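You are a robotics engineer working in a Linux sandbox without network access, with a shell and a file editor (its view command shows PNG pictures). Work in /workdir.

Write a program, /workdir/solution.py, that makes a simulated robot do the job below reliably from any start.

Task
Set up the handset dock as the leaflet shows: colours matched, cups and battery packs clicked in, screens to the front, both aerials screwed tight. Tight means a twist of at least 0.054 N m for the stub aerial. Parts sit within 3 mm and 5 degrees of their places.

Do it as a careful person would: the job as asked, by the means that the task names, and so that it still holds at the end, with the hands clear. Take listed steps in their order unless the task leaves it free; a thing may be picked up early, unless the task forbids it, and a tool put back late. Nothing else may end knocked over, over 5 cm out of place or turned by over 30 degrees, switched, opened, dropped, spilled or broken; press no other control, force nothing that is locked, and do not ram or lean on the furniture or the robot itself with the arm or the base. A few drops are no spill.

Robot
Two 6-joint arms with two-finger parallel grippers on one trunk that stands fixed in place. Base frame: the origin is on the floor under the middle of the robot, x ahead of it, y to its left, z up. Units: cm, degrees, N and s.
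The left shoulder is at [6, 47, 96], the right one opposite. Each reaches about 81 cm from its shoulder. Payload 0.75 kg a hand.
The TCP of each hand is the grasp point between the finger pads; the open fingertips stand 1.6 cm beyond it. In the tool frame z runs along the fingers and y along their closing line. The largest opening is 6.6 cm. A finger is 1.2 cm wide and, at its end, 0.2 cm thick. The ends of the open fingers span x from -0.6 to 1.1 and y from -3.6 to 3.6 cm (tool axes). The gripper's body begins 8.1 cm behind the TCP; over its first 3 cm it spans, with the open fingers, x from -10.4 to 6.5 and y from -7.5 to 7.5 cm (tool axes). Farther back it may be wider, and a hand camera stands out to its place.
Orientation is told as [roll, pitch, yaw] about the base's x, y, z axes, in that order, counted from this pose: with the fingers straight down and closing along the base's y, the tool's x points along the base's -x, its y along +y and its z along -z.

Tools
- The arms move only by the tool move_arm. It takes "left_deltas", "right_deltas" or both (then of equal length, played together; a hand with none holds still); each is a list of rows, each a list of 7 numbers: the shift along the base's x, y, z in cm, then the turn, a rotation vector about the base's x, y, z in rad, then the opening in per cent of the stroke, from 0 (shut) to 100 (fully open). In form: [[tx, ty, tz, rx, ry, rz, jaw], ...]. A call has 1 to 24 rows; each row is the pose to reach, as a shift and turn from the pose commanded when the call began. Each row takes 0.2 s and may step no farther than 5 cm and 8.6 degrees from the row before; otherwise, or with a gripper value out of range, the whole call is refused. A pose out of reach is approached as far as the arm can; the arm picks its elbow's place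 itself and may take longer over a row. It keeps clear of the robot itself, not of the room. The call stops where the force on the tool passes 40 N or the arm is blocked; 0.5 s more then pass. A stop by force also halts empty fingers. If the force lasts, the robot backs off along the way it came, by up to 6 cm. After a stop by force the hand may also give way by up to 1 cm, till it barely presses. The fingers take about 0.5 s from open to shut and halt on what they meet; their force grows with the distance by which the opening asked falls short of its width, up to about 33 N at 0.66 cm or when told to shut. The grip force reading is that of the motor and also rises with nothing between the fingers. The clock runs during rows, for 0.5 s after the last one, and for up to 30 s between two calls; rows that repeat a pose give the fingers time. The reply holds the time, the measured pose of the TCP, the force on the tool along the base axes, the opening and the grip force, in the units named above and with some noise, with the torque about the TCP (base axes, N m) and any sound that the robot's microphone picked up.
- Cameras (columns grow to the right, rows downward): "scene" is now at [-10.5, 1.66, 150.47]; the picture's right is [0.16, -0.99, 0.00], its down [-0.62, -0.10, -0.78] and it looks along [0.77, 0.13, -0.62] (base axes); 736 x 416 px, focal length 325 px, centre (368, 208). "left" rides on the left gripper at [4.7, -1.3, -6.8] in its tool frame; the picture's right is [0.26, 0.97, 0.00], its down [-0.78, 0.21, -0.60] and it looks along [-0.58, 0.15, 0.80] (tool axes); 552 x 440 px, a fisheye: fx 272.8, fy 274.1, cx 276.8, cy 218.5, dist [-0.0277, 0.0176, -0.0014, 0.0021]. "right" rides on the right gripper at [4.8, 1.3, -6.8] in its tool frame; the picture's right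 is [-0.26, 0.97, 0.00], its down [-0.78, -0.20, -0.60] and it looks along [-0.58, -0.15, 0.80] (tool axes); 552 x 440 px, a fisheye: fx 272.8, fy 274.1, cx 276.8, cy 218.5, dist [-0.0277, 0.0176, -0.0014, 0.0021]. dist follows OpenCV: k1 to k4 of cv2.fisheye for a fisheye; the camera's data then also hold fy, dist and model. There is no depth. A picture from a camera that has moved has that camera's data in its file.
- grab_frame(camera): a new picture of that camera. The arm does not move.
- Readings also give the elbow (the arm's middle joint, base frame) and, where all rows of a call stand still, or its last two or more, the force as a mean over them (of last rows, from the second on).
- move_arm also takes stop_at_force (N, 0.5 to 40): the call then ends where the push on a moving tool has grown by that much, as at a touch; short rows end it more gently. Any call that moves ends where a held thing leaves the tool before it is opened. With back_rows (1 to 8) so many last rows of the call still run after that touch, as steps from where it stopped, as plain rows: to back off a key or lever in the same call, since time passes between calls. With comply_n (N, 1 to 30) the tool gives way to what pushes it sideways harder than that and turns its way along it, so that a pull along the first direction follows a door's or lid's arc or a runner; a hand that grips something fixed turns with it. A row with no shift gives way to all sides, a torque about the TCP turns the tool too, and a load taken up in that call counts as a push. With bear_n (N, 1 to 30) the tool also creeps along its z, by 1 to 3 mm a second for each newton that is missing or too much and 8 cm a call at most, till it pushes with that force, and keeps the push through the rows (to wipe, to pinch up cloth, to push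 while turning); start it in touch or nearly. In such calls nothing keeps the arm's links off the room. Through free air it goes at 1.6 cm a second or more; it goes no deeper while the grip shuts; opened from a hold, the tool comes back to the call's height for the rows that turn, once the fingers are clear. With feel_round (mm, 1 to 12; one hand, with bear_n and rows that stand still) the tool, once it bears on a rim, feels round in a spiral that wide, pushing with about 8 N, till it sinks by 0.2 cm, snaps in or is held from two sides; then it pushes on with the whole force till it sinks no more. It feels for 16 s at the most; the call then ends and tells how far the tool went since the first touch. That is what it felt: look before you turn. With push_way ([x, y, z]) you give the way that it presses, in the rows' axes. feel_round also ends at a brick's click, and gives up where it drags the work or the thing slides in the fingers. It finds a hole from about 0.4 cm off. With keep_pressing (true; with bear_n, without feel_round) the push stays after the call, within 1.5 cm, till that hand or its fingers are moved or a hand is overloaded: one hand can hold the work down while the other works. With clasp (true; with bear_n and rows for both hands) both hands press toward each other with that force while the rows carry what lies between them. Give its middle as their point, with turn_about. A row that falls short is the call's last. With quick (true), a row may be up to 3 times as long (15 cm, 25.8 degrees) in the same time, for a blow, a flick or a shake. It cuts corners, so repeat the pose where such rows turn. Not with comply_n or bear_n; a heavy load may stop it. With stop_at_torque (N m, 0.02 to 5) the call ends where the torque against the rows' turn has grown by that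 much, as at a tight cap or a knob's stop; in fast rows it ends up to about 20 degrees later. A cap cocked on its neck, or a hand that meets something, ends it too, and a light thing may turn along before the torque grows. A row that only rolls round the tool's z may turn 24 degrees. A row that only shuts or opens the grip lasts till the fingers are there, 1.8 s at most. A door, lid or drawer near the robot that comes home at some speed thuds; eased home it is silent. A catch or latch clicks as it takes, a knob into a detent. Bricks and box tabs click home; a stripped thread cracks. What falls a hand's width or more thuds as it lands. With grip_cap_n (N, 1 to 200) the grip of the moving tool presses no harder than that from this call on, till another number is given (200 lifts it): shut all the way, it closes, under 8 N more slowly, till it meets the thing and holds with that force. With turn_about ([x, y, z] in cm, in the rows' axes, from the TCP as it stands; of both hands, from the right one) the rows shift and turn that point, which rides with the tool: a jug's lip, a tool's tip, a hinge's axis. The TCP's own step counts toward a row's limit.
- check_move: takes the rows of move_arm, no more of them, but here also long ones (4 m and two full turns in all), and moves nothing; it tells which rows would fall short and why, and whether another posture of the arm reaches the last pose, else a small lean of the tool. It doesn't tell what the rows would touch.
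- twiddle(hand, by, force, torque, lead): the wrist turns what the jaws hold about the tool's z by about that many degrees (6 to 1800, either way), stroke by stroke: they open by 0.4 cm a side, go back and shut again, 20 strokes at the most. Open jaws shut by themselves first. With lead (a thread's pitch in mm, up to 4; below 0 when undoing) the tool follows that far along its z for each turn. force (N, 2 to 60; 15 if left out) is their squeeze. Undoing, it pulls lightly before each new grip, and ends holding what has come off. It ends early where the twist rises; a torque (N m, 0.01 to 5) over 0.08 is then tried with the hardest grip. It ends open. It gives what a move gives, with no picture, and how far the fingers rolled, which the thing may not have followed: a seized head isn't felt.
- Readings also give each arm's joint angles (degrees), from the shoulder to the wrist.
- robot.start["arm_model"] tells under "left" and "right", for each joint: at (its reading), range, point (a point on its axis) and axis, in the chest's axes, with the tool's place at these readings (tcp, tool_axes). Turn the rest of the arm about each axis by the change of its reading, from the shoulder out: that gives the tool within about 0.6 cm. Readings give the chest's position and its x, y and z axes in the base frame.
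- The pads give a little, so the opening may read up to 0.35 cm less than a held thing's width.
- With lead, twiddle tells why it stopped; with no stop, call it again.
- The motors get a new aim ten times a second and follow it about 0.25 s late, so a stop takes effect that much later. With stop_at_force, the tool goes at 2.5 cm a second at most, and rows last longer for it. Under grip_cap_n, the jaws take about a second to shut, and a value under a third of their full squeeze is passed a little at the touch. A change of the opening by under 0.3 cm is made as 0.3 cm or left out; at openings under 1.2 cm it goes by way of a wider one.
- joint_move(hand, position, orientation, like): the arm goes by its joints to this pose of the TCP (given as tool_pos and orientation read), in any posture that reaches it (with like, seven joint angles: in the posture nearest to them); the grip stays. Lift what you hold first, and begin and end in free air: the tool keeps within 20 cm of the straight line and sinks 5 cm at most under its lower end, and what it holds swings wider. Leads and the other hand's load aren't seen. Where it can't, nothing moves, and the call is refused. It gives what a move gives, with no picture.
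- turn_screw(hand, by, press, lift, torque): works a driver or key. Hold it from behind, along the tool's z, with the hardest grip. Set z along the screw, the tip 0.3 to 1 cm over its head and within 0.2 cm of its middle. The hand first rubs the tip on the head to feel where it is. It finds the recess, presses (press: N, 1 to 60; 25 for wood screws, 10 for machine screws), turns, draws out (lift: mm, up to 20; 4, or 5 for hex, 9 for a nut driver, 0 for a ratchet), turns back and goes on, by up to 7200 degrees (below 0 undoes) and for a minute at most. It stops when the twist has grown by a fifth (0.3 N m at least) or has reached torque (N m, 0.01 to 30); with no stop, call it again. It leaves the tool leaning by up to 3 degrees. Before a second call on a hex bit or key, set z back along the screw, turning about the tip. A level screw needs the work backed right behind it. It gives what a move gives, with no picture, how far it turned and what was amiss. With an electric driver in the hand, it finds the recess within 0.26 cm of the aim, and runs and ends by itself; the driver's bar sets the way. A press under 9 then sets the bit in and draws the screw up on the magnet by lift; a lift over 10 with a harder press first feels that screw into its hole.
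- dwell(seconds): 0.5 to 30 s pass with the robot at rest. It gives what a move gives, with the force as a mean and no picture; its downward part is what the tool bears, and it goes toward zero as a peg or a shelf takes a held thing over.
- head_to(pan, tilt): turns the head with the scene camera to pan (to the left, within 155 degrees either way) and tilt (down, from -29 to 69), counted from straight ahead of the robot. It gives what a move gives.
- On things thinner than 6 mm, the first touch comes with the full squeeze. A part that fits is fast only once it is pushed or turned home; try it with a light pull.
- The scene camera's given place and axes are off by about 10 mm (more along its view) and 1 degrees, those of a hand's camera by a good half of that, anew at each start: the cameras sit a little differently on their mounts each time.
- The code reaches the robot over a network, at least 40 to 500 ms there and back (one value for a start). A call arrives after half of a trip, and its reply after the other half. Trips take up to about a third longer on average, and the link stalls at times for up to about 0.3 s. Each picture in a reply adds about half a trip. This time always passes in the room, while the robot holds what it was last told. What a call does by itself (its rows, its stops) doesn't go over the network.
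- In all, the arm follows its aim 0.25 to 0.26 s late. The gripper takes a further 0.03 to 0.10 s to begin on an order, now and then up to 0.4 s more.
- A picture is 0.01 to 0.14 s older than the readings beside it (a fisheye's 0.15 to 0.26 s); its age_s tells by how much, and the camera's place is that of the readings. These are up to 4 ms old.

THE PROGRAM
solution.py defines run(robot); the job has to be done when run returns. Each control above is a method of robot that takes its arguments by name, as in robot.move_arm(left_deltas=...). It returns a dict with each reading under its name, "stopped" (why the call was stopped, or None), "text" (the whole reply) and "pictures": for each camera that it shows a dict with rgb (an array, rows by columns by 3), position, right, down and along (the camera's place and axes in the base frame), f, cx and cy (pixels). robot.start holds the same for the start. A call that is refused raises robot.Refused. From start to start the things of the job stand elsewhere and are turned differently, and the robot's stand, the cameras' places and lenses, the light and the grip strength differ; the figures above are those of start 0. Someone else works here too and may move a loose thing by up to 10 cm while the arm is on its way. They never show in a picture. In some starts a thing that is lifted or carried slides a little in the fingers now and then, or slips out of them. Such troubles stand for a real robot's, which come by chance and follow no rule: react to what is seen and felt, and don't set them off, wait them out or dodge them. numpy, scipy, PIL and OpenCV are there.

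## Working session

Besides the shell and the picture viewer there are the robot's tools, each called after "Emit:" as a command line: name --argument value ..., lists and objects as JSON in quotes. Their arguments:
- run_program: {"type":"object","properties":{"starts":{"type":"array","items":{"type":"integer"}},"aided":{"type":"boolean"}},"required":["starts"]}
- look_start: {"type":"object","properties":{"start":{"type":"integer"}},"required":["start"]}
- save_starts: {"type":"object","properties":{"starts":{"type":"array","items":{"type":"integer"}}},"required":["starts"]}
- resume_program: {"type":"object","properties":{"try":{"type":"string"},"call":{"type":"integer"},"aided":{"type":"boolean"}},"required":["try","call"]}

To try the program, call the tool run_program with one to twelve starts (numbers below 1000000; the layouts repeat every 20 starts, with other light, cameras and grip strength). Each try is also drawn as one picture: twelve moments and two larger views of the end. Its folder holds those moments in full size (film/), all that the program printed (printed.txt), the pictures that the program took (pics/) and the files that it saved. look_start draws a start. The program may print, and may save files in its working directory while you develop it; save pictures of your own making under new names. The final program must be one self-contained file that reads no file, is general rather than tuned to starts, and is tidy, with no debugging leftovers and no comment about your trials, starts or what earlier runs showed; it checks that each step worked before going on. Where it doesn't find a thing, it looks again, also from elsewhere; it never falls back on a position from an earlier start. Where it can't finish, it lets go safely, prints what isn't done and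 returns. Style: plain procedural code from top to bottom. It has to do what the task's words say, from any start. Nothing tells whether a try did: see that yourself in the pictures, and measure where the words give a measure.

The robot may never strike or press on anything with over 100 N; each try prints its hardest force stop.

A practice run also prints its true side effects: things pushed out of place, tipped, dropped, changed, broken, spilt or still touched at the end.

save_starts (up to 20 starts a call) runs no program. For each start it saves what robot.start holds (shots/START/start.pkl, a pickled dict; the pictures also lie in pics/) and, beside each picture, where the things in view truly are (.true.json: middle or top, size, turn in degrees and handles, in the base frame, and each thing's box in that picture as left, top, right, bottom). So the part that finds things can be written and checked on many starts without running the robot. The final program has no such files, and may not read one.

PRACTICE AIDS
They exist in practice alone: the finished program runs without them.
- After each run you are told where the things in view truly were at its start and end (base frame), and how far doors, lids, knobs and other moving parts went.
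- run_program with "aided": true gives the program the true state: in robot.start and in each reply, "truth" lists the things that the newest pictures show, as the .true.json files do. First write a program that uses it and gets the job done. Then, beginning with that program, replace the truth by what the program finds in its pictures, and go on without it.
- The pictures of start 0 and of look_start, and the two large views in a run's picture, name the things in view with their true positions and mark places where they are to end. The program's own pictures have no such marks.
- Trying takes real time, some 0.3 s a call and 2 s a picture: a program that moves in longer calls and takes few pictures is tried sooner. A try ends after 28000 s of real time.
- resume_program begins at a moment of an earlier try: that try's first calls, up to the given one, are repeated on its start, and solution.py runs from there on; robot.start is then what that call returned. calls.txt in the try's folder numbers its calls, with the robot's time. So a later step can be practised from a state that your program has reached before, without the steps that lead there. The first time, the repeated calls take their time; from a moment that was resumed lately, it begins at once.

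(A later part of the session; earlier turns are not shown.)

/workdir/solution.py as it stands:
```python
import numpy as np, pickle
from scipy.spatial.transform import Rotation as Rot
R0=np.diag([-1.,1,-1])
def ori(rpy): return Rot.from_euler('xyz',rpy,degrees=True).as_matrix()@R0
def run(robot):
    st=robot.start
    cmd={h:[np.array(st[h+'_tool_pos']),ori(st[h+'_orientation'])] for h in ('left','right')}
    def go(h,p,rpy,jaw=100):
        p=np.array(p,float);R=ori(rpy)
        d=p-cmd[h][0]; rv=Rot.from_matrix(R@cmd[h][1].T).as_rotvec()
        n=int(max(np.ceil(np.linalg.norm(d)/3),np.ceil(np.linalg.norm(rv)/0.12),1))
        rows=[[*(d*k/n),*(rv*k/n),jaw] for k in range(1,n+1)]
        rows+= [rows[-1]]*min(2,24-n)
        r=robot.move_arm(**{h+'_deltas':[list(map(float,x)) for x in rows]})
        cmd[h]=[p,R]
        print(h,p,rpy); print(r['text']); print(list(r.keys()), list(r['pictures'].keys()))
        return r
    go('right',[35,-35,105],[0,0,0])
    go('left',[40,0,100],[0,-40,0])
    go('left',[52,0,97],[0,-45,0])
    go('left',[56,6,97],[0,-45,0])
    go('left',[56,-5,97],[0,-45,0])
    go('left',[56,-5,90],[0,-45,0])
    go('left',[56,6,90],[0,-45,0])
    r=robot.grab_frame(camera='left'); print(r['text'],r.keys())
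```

```bash
cd /workdir; ls -R runs/003_start2; cat runs/003_start2/calls.txt | cut -c1-300; grep -E "^(left \[|right \[|left_tool_pos|left_ori|stopped|Stop|t:)" runs/003_start2/printed.txt; head -30 runs/003_start2/printed.txt
```

```text
runs/003_start2:
calls.txt
film
film.png
pics
printed.txt
solution.py

runs/003_start2/film:
00_0s.png
01_0s.png
02_7s.png
03_7s.png
04_7s.png
05_7s.png
06_13s.png
07_13s.png
08_13s.png
09_13s.png
10_14s.png
11_14s.png

runs/003_start2/pics:
000_left.json
000_left.png
000_right.json
000_right.png
000_scene.json
000_scene.png
010_left.json
010_left.png
1 2.2 s move_arm
2 4.5 s move_arm
3 6.6 s move_arm
4 8.3 s move_arm
5 9.6 s move_arm
6 11.3 s move_arm
7 13.2 s move_arm
8 13.3 s grab_frame
right [ 35. -35. 105.] [0, 0, 0]
t: 2.2
left_tool_pos: [34.45, 7.8, 102.03]
left_orientation: [1.3, 1.0, -0.3]
left [ 40.   0. 100.] [0, -40, 0]
t: 4.5
left_tool_pos: [40.16, 0.22, 100.19]
left_orientation: [0.0, -40.0, -0.6]
left [52.  0. 97.] [0, -45, 0]
t: 6.6
left_tool_pos: [51.72, 0.22, 96.67]
left_orientation: [0.4, -44.7, -1.0]
left [56.  6. 97.] [0, -45, 0]
t: 8.3
left_tool_pos: [55.9, 5.99, 95.41]
left_orientation: [1.1, -44.1, -1.4]
left [56. -5. 97.] [0, -45, 0]
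t: 9.6
left_tool_pos: [55.89, 0.38, 96.6]
left_orientation: [0.4, -44.7, -1.0]
left [56. -5. 90.] [0, -45, 0]
t: 11.3
left_tool_pos: [55.7, 0.53, 88.37]
left_orientation: [1.6, -43.9, -2.1]
left [56.  6. 90.] [0, -45, 0]
t: 13.2
left_tool_pos: [55.68, 11.47, 88.76]
left_orientation: [1.2, -44.0, -1.8]
right [ 35. -35. 105.] [0, 0, 0]
t: 2.2
left_tool_pos: [34.45, 7.8, 102.03]
left_orientation: [1.3, 1.0, -0.3]
left_contact_force: [-2.5, 3.8, -1.1]
left_mean force: [-2.38, 2.84, -1.52]
left_moment: [0.02, -0.04, 0.0]
left_finger_gap: 6.59
left_finger_force: 0.0
left_joint angles: [54.1, 27.4, 0.0, 58.5, 0.0, 95.7, 53.7]
left_elbow: [17.19, 31.49, 119.92]
right_tool_pos: [35.14, -34.76, 105.12]
right_orientation: [0.5, 0.3, -0.3]
right_contact_force: [6.0, 3.0, 2.5]
right_mean force: [5.82, 3.03, 2.25]
right_moment: [-0.01, -0.07, -0.12]
right_finger_gap: 6.59
right_finger_force: 0.0
right_joint angles: [22.4, -8.1, 0.0, 100.8, 0.6, 87.4, 22.6]
right_elbow: [7.61, -46.39, 126.49]
right joints allow a turn about the tool's z of: [150.0, -190.0]
chest position: [-0.01, -0.0, 96.0]
chest axes: [[1.0, 0.0, 0.0], [0.0, 1.0, 0.0], [0.0, 0.0, 1.0]]
head pan, tilt: [-11.7, 60.3]
['stopped', 'text', 't', 'left_tool_pos', 'left_orientation', 'left_contact_force', 'left_mean force', 'left_moment', 'left_finger_gap', 'left_finger_force', 'left_joint angles', 'left_elbow', 'right_tool_pos', 'right_orientation', 'right_contact_force', 'right_mean force', 'right_moment', 'right_finger_gap', 'right_finger_force', 'right_joint angles', 'right_elbow', "right joints allow a turn about the tool's z of", 'chest position', 'chest axes', 'head pan, tilt', 'truth', 'pictures'] []
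left [ 40.   0. 100.] [0, -40, 0]
t: 4.5
left_tool_pos: [40.16, 0.22, 100.19]
left_orientation: [0.0, -40.0, -0.6]
left_contact_force: [-0.6, 1.6, 2.0]
```

View /workdir/runs/003_start2/film.png

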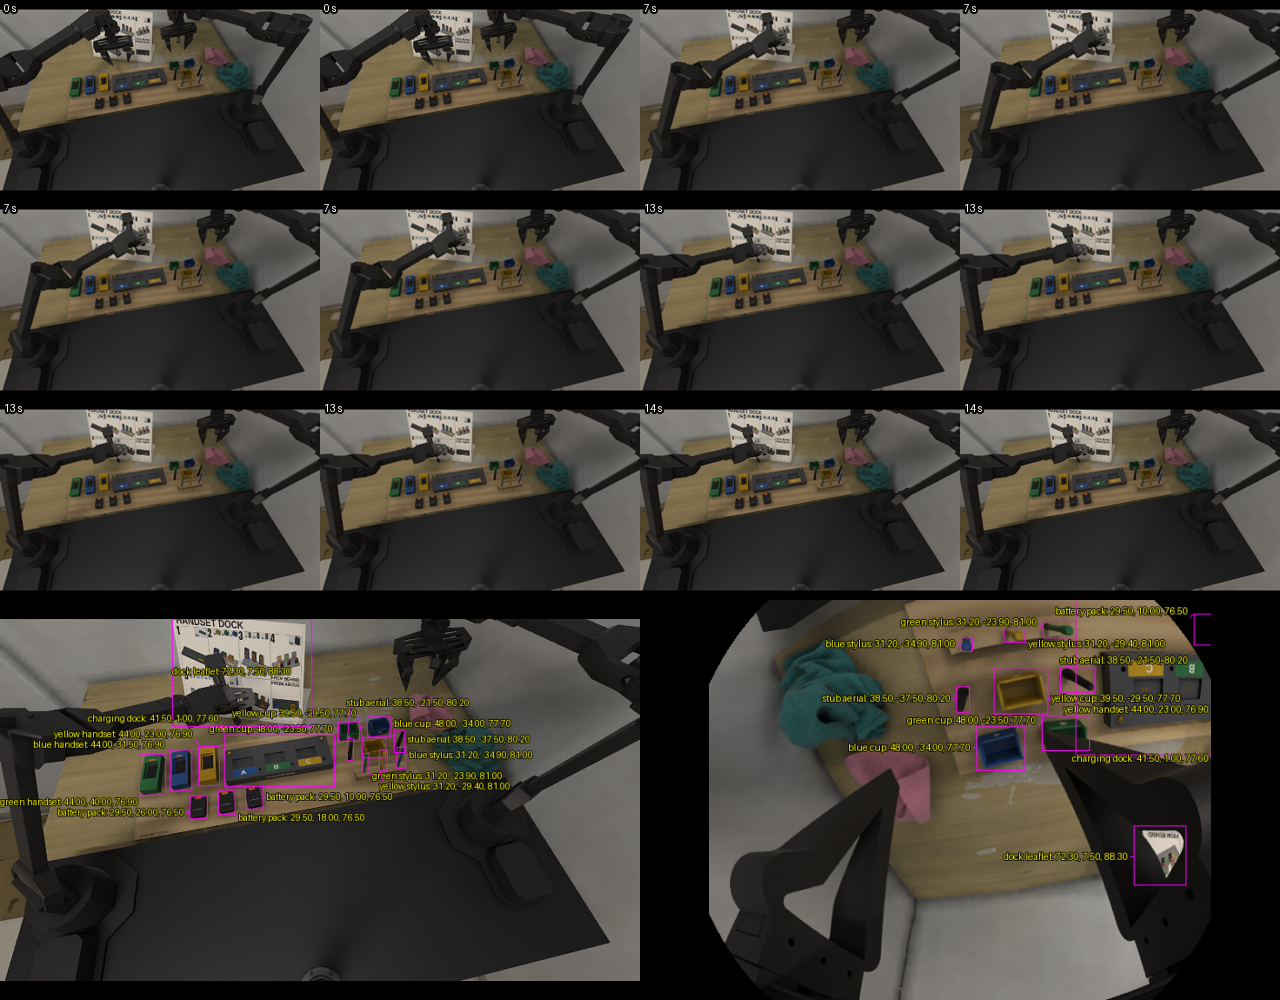

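```bash
cd /workdir; sed -n '/left \[56. -5. 97/,/head pan/p' runs/003_start2/printed.txt; python3 -c "
from PIL import Image
im=Image.open('runs/003_start2/pics/010_left.png').rotate(180).resize((1104,880),Image.LANCZOS).save('pics/m.png')"
```

```text
left [56. -5. 97.] [0, -45, 0]
t: 9.6
left_tool_pos: [55.89, 0.38, 96.6]
left_orientation: [0.4, -44.7, -1.0]
left_contact_force: [-3.0, 5.2, 0.5]
left_moment: [-0.07, -0.13, 0.06]
left_finger_gap: 6.59
left_finger_force: 0.2
left_joint angles: [52.4, 63.2, 0.0, 14.1, -35.0, 74.6, 52.3]
left_elbow: [23.99, 23.69, 104.2]
left hand out of reach, approached as far as the arm can: row 3 (row 3: the arm is stretched; short by 2.6 cm and 0.0 degrees)
right_tool_pos: [35.14, -34.76, 105.12]
right_orientation: [0.5, 0.3, -0.3]
right_contact_force: [6.1, 2.8, 1.7]
right_moment: [-0.03, -0.09, -0.14]
right_finger_gap: 6.59
right_finger_force: 0.0
right_joint angles: [22.4, -8.1, 0.0, 100.8, 0.6, 87.4, 22.6]
right_elbow: [7.61, -46.39, 126.49]
left joints allow a turn about the tool's z of: [230.0, -120.0]
chest position: [-0.01, -0.0, 96.0]
chest axes: [[1.0, 0.0, 0.0], [0.0, 1.0, 0.0], [0.0, 0.0, 1.0]]
head pan, tilt: [-11.7, 60.3]
```

View /workdir/pics/m.png

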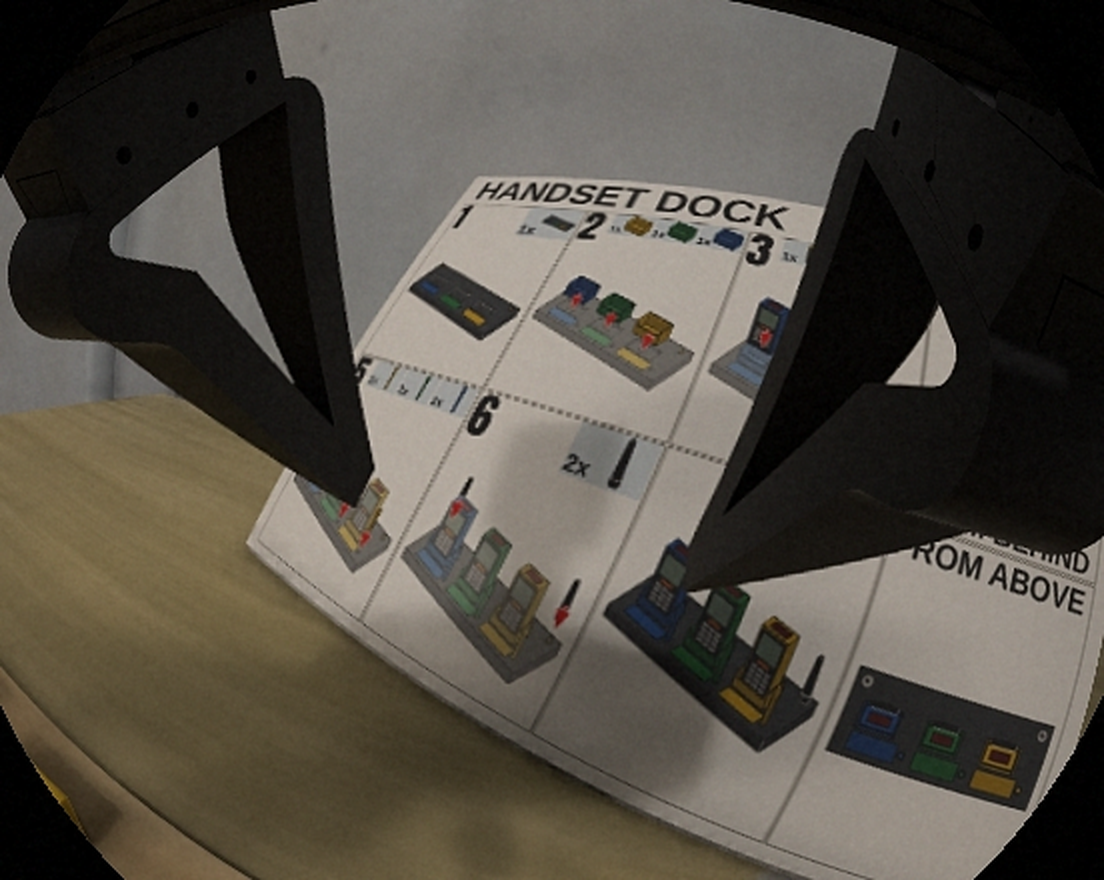

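```bash
cd /workdir; mkdir -p dev; cat > dev/base.py <<'E'
import numpy as np, pickle, cv2, time
from scipy.spatial.transform import Rotation as Rot
R0=np.diag([-1.,1,-1])
def ori(rpy): return Rot.from_euler('xyz',rpy,degrees=True).as_matrix()@R0
def rpy_of(R): return Rot.from_matrix(R@R0).as_euler('xyz',degrees=True)
class G: pass
g=G()
def init(robot):
    g.robot=robot; g.last=robot.start; g.jaw={'left':100,'right':100}; g.n=0; g.log=[]
def pose(h): return np.array(g.last[h+'_tool_pos']),ori(g.last[h+'_orientation'])
def note(r,h):
    g.last=r
    print('  t',r['t'],h,r[h+'_tool_pos'],r[h+'_orientation'],'F',r[h+'_contact_force'],'gap',r[h+'_finger_gap'],r[h+'_finger_force'],'stop',r['stopped'],[l for l in r['text'].split('\n') if not l.split(':')[0] in r or 'sound' in l])
def rel(h,d,rv=(0,0,0),jaw=None,step=3,hold=1,**kw):
    if jaw is not None: g.jaw[h]=jaw
    d=np.array(d,float);rv=np.array(rv,float)
    n=int(max(np.ceil(np.linalg.norm(d)/step),np.ceil(np.linalg.norm(rv)/0.12),1))
    if n>23:
        rel(h,d/2,rv/2,step=step,hold=0,**kw); return rel(h,d/2,rv/2,step=step,hold=hold,**kw)
    rows=[[*(d*k/n),*(rv*k/n),g.jaw[h]] for k in range(1,n+1)]
    rows+= [rows[-1]]*min(hold,24-n)
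    r=g.robot.move_arm(**{h+'_deltas':[list(map(float,x)) for x in rows]},**kw)
    note(r,h); return r
def go(h,p,rpy,jaw=None,**kw):
    R=ori(rpy) if np.size(rpy)==3 else rpy
    p0,R1=pose(h)
    print('go',h,np.round(p,2),np.round(rpy_of(R),1))
    return rel(h,np.array(p,float)-p0,Rot.from_matrix(R@R1.T).as_rotvec(),jaw,**kw)
def snap(cam,tag=''):
    r=g.robot.grab_frame(camera=cam)
    pic=r['pictures'][cam]
    rec=dict(cam=cam,tag=tag,pic=pic,truth=r.get('truth'),read={k:v for k,v in g.last.items() if k not in('pictures','truth','text')})
    pickle.dump(rec,open(f'snap{g.n:03d}.pkl','wb')); print('snap',g.n,cam,tag); g.n+=1
    return rec
def find(name,truth=None):
    return [t for t in (truth or g.truth) if t['name']==name]
E
cat > dev/e1.py <<'E'
def run(robot):
    init(robot)
    print(robot.start['truth'])
    go('right',[35,-35,105],[0,0,0])
    for p,o in [([48,14,98],[0,-70,0]),([58,17,100],[0,-70,-15]),([62,14,102],[0,-70,-20]),([62,8,102],[0,-70,-20]),([60,2,102],[0,-70,-25]),([58,2,93],[0,-70,-25]),([59,8,93],[0,-70,-20]),([61,16,93],[0,-70,-20])]:
        go('left',p,o); snap('left','leaflet')
    go('left',[45,20,100],[0,0,0])
    for p,o in [([45,20,95],[0,0,0]),([46,23,86],[0,0,0]),([46,31,86],[0,0,0]),([50,31,86],[0,0,0]),([40,31,86],[0,0,0]),([31,18,86],[0,0,0]),([31,18,82],[0,0,0]),([27,18,82],[0,-20,0]),([38,27,82],[0,-25,0]),([42,10,88],[0,0,0]),([43,10,84],[0,0,0]),([43,2,84],[0,0,0]),([38,2,84],[0,-25,0]),([45,14,84],[0,0,0])]:
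        go('left',p,o); snap('left','parts')
    go('left',[35,30,105],[0,0,0])
    for p,o in [([40,-29,95],[0,0,0]),([49,-24,88],[0,0,0]),([49,-24,84],[0,0,0]),([49,-34,88],[0,0,0]),([40,-29,92],[0,0,0]),([31,-29,92],[0,0,0]),([26,-29,90],[0,-30,0]),([33,-22,91],[0,-30,0]),([42,-12,91],[0,0,0]),([45,-12,85],[0,0,0])]:
        go('right',p,o); snap('right','parts')
E
cat dev/base.py dev/e1.py > solution.py
```

```text
(no output)
```

Emit:
run_program --starts '[2]' --aided true

```text
start 2: the program ran to its end; ended at 71 s after 67 calls; force stops 0; side effects: none; picture: runs/004_start2/film.png
truly, at the start (base frame, cm): blue handset middle [44.0, 31.5, 76.9], turned -88.0 degrees; blue stylus middle [31.2, -34.9, 81.0], turned -90.0 degrees; green handset middle [44.0, 40.0, 76.9], turned -92.0 degrees; green stylus middle [31.2, -23.9, 81.0], turned -90.0 degrees; yellow handset middle [44.0, 23.0, 76.9], turned -89.0 degrees; yellow stylus middle [31.2, -29.4, 81.0], turned -90.0 degrees; blue cup middle [48.0, -34.0, 77.7], turned -86.0 degrees; battery pack middle [29.5, 26.0, 76.5], turned -93.0 degrees; green cup middle [48.0, -23.5, 77.7], turned -93.0 degrees; battery pack middle [29.5, 18.0, 76.5], turned -88.0 degrees; yellow cup middle [39.5, -29.5, 77.7], turned -88.0 degrees; battery pack middle [29.5, 10.0, 76.5], turned -86.0 degrees; stub aerial middle [38.5, -21.5, 80.2], turned -90.0 degrees; stub aerial middle [38.5, -37.5, 80.2], turned -90.0 degrees; charging dock middle [41.5, 1.0, 77.6], turned -90.0 degrees; dock board middle [38.0, 1.0, 76.4], turned -90.0 degrees
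truly, at the end (base frame, cm): blue handset middle [44.0, 31.5, 76.9], turned -88.0 degrees; blue stylus middle [31.2, -34.9, 81.0], turned -90.0 degrees; green handset middle [44.0, 40.0, 76.9], turned -92.0 degrees; green stylus middle [31.2, -23.9, 81.0], turned -90.0 degrees; yellow handset middle [44.0, 23.0, 76.9], turned -89.0 degrees; yellow stylus middle [31.2, -29.4, 81.0], turned -90.0 degrees; blue cup middle [48.0, -34.0, 77.7], turned -86.0 degrees; battery pack middle [29.5, 26.0, 76.5], turned -93.0 degrees; green cup middle [48.0, -23.5, 77.7], turned -93.0 degrees; battery pack middle [29.5, 18.0, 76.5], turned -88.0 degrees; yellow cup middle [39.5, -29.5, 77.7], turned -88.0 degrees; battery pack middle [29.5, 10.0, 76.5], turned -86.0 degrees; stub aerial middle [38.5, -21.5, 80.2], turned -90.0 degrees; stub aerial middle [38.5, -37.5, 80.2], turned -90.0 degrees; charging dock middle [41.5, 1.0, 77.6], turned -90.0 degrees; dock board middle [38.0, 1.0, 76.4], turned -90.0 degrees
1.8, 0.7, -0.9] gap 6.59 0.1 stop None []
snap 16 left parts
go left [42 10 88] [0. 0. 0.]
  t 40.5 left [42.24, 10.51, 87.78] [0.0, -0.2, 0.8] F [-8.0, 8.4, -0.8] gap 6.59 0.1 stop None []
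snap 17 left parts
go left [43 10 84] [0. 0. 0.]
  t 42.0 left [42.81, 9.82, 84.03] [0.1, 0.1, -0.4] F [-7.2, 7.0, 0.5] gap 6.59 0.0 stop None []
snap 18 left parts
go left [43  2 84] [0. 0. 0.]
  t 43.8 left [43.2, 1.94, 83.79] [0.1, 0.2, -0.6] F [-9.5, 13.4, -0.2] gap 6.59 0.0 stop None []
snap 19 left parts
go left [38  2 84] [  0. -25.   0.]
  t 45.7 left [37.96, 1.93, 83.07] [0.9, -24.8, -0.5] F [6.5, -10.9, -3.4] gap 6.59 0.0 stop None []
snap 20 left parts
go left [45 14 84] [0. 0. 0.]
  t 47.9 left [44.88, 13.95, 85.14] [-0.6, -0.2, 1.0] F [-8.0, 6.2, 1.0] gap 6.59 0.0 stop None []
snap 21 left parts
go left [ 35  30 105] [0. 0. 0.]
  t 51.0 left [35.53, 29.34, 105.1] [-0.5, 0.0, 0.1] F [6.1, -3.9, 2.6] gap 6.59 0.0 stop None []
go right [ 40 -29  95] [0. 0. 0.]
  t 52.9 right [39.56, -29.49, 95.04] [0.0, 0.2, 0.3] F [-3.2, -3.0, -0.5] gap 6.59 0.0 stop None []
snap 22 right parts
go right [ 49 -24  88] [0. 0. 0.]
  t 55.0 right [48.89, -24.15, 87.72] [0.0, -0.2, -0.2] F [-7.9, -5.6, -0.3] gap 6.59 0.1 stop None []
snap 23 right parts
go right [ 49 -24  84] [0. 0. 0.]
  t 56.6 right [49.39, -23.76, 84.52] [0.1, -0.7, 0.1] F [1.7, 0.2, 3.7] gap 6.59 0.0 stop None []
snap 24 right parts
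go right [ 49 -34  88] [0. 0. 0.]
  t 58.5 right [48.77, -33.82, 87.1] [-0.1, 0.8, -0.2] F [8.0, 3.2, -2.3] gap 6.59 0.1 stop None []
snap 25 right parts
go right [ 40 -29  92] [0. 0. 0.]
  t 60.6 right [40.34, -29.11, 92.32] [-0.1, 0.4, 0.4] F [7.2, 3.8, -0.7] gap 6.59 0.0 stop None []
snap 26 right parts
go right [ 31 -29  92] [0. 0. 0.]
  t 62.5 right [30.94, -29.01, 92.35] [-0.1, -0.4, 0.1] F [6.0, 3.7, -0.4] gap 6.59 0.1 stop None []
snap 27 right parts
go right [ 26 -29  90] [  0. -30.   0.]
  t 64.7 right [26.0, -29.11, 90.26] [0.0, -30.9, 0.1] F [3.7, 4.7, -0.1] gap 6.59 0.0 stop None []
snap 28 right parts
go right [ 33 -22  91] [  0. -30.   0.]
  t 66.7 right [32.52, -22.03, 90.73] [0.0, -29.7, 0.0] F [-4.4, -4.6, 0.0] gap 6.59 0.0 stop None []
snap 29 right parts
go right [ 42 -12  91] [0. 0. 0.]
  t 68.8 right [42.07, -11.92, 90.68] [-0.4, 0.1, -0.4] F [-7.9, -7.1, -0.9] gap 6.59 0.2 stop None []
snap 30 right parts
go right [ 45 -12  85] [0. 0. 0.]
  t 70.6 right [44.76, -12.08, 84.96] [-0.3, 0.5, -0.1] F [-6.9, -5.7, 0.5] gap 6.59 0.0 stop None []
snap 31 right parts
```

```bash
cd /workdir; ls runs/004_start2 | head -50 | tr '\n' ' '; cat > dev/mont.py <<'E'
import sys,pickle,numpy as np,cv2
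def load(run,n): return pickle.load(open(f'/workdir/runs/{run}/snap{n:03d}.pkl','rb'))
def mont(ims,cols,out='/workdir/pics/m.png'):
    h=max(i.shape[0] for i in ims);w=max(i.shape[1] for i in ims)
    rows=(len(ims)+cols-1)//cols
    W=np.zeros((rows*h,cols*w,3),np.uint8)
    for k,i in enumerate(ims): W[k//cols*h:k//cols*h+i.shape[0],k%cols*w:k%cols*w+i.shape[1]]=i
    cv2.imwrite(out,W[...,::-1])
def bright(im,gam=0.7): return (255*(im/255.)**gam).astype(np.uint8)
if __name__=='__main__':
    run=sys.argv[1];sc=float(sys.argv[2]);cols=int(sys.argv[3]);ims=[]
    for n in sys.argv[4:]:
        r=load(run,int(n));im=r['pic']['rgb']
        if r['cam']!='scene': im=im[::-1,::-1]
        im=cv2.resize(bright(im),None,fx=sc,fy=sc,interpolation=cv2.INTER_CUBIC)
        cv2.putText(im,n+' '+r['tag'],(5,20),0,0.6,(255,255,0),2);ims.append(im)
    mont(ims,cols)
E
python3 dev/mont.py 004_start2 1.4 2 1 2 3 4; cp pics/m.png pics/m1.png; python3 dev/mont.py 004_start2 1.4 2 0 5 6 7
```

```text
calls.txt film film.png pics printed.txt snap000.pkl snap001.pkl snap002.pkl snap003.pkl snap004.pkl snap005.pkl snap006.pkl snap007.pkl snap008.pkl snap009.pkl snap010.pkl snap011.pkl snap012.pkl snap013.pkl snap014.pkl snap015.pkl snap016.pkl snap017.pkl snap018.pkl snap019.pkl snap020.pkl snap021.pkl snap022.pkl snap023.pkl snap024.pkl snap025.pkl snap026.pkl snap027.pkl snap028.pkl snap029.pkl snap030.pkl snap031.pkl solution.py 
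```

View /workdir/pics/m1.png

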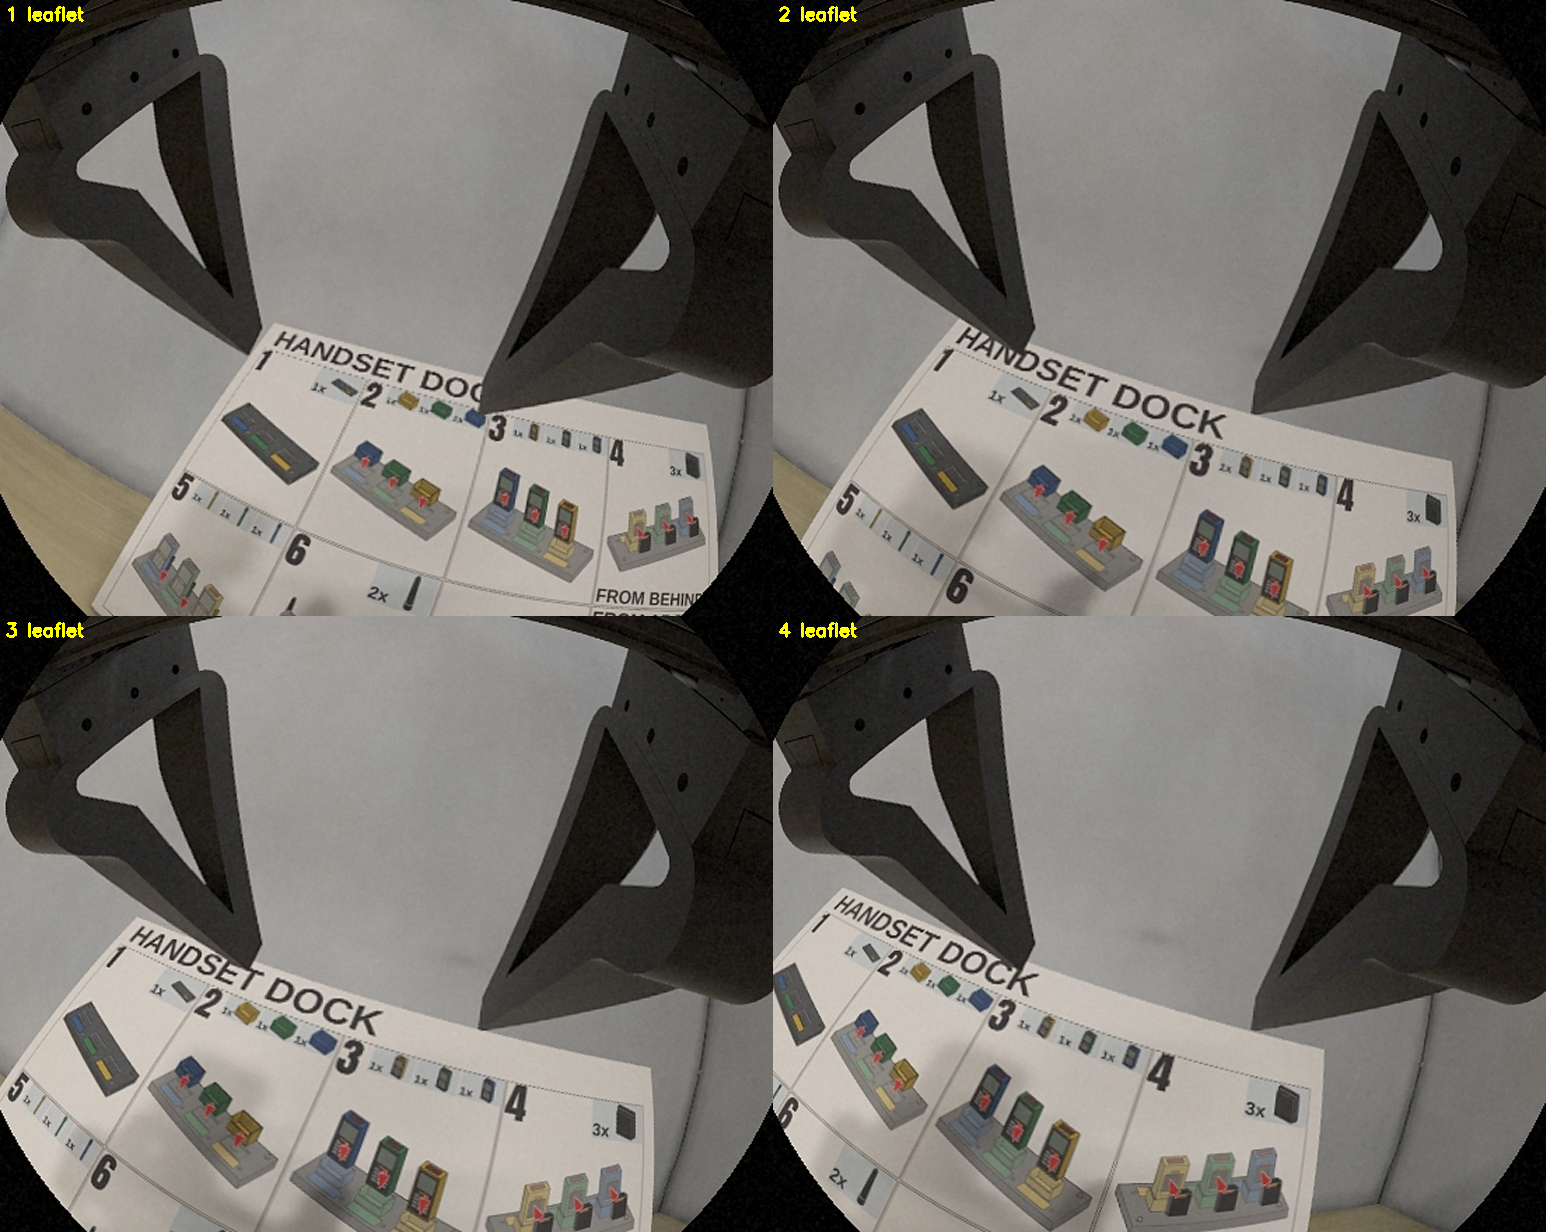

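View /workdir/pics/m.png

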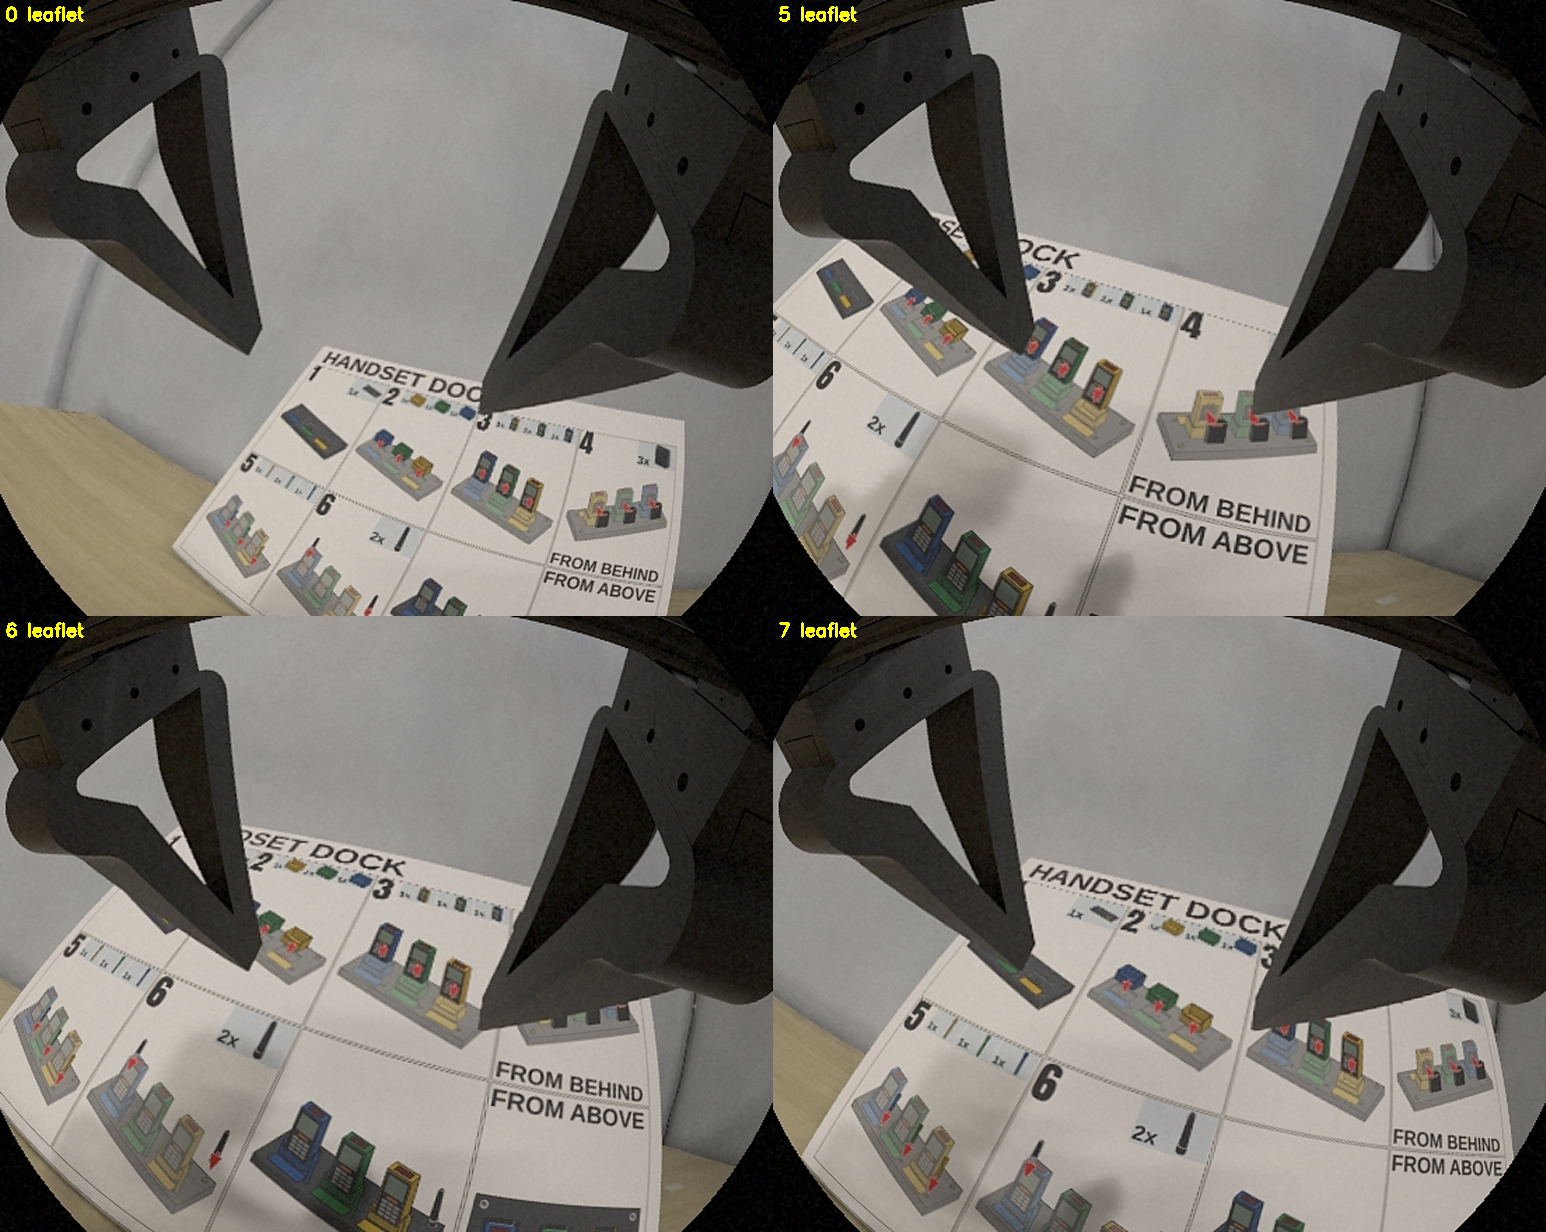

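```bash
cd /workdir; python3 dev/mont.py 004_start2 1.4 2 9 11 14 15; cp pics/m.png pics/m1.png; python3 dev/mont.py 004_start2 1.4 2 16 19 20 21; cp pics/m.png pics/m2.png;  python3 dev/mont.py 004_start2 1.4 2 24 27 28 31
```

```text
(no output)
```

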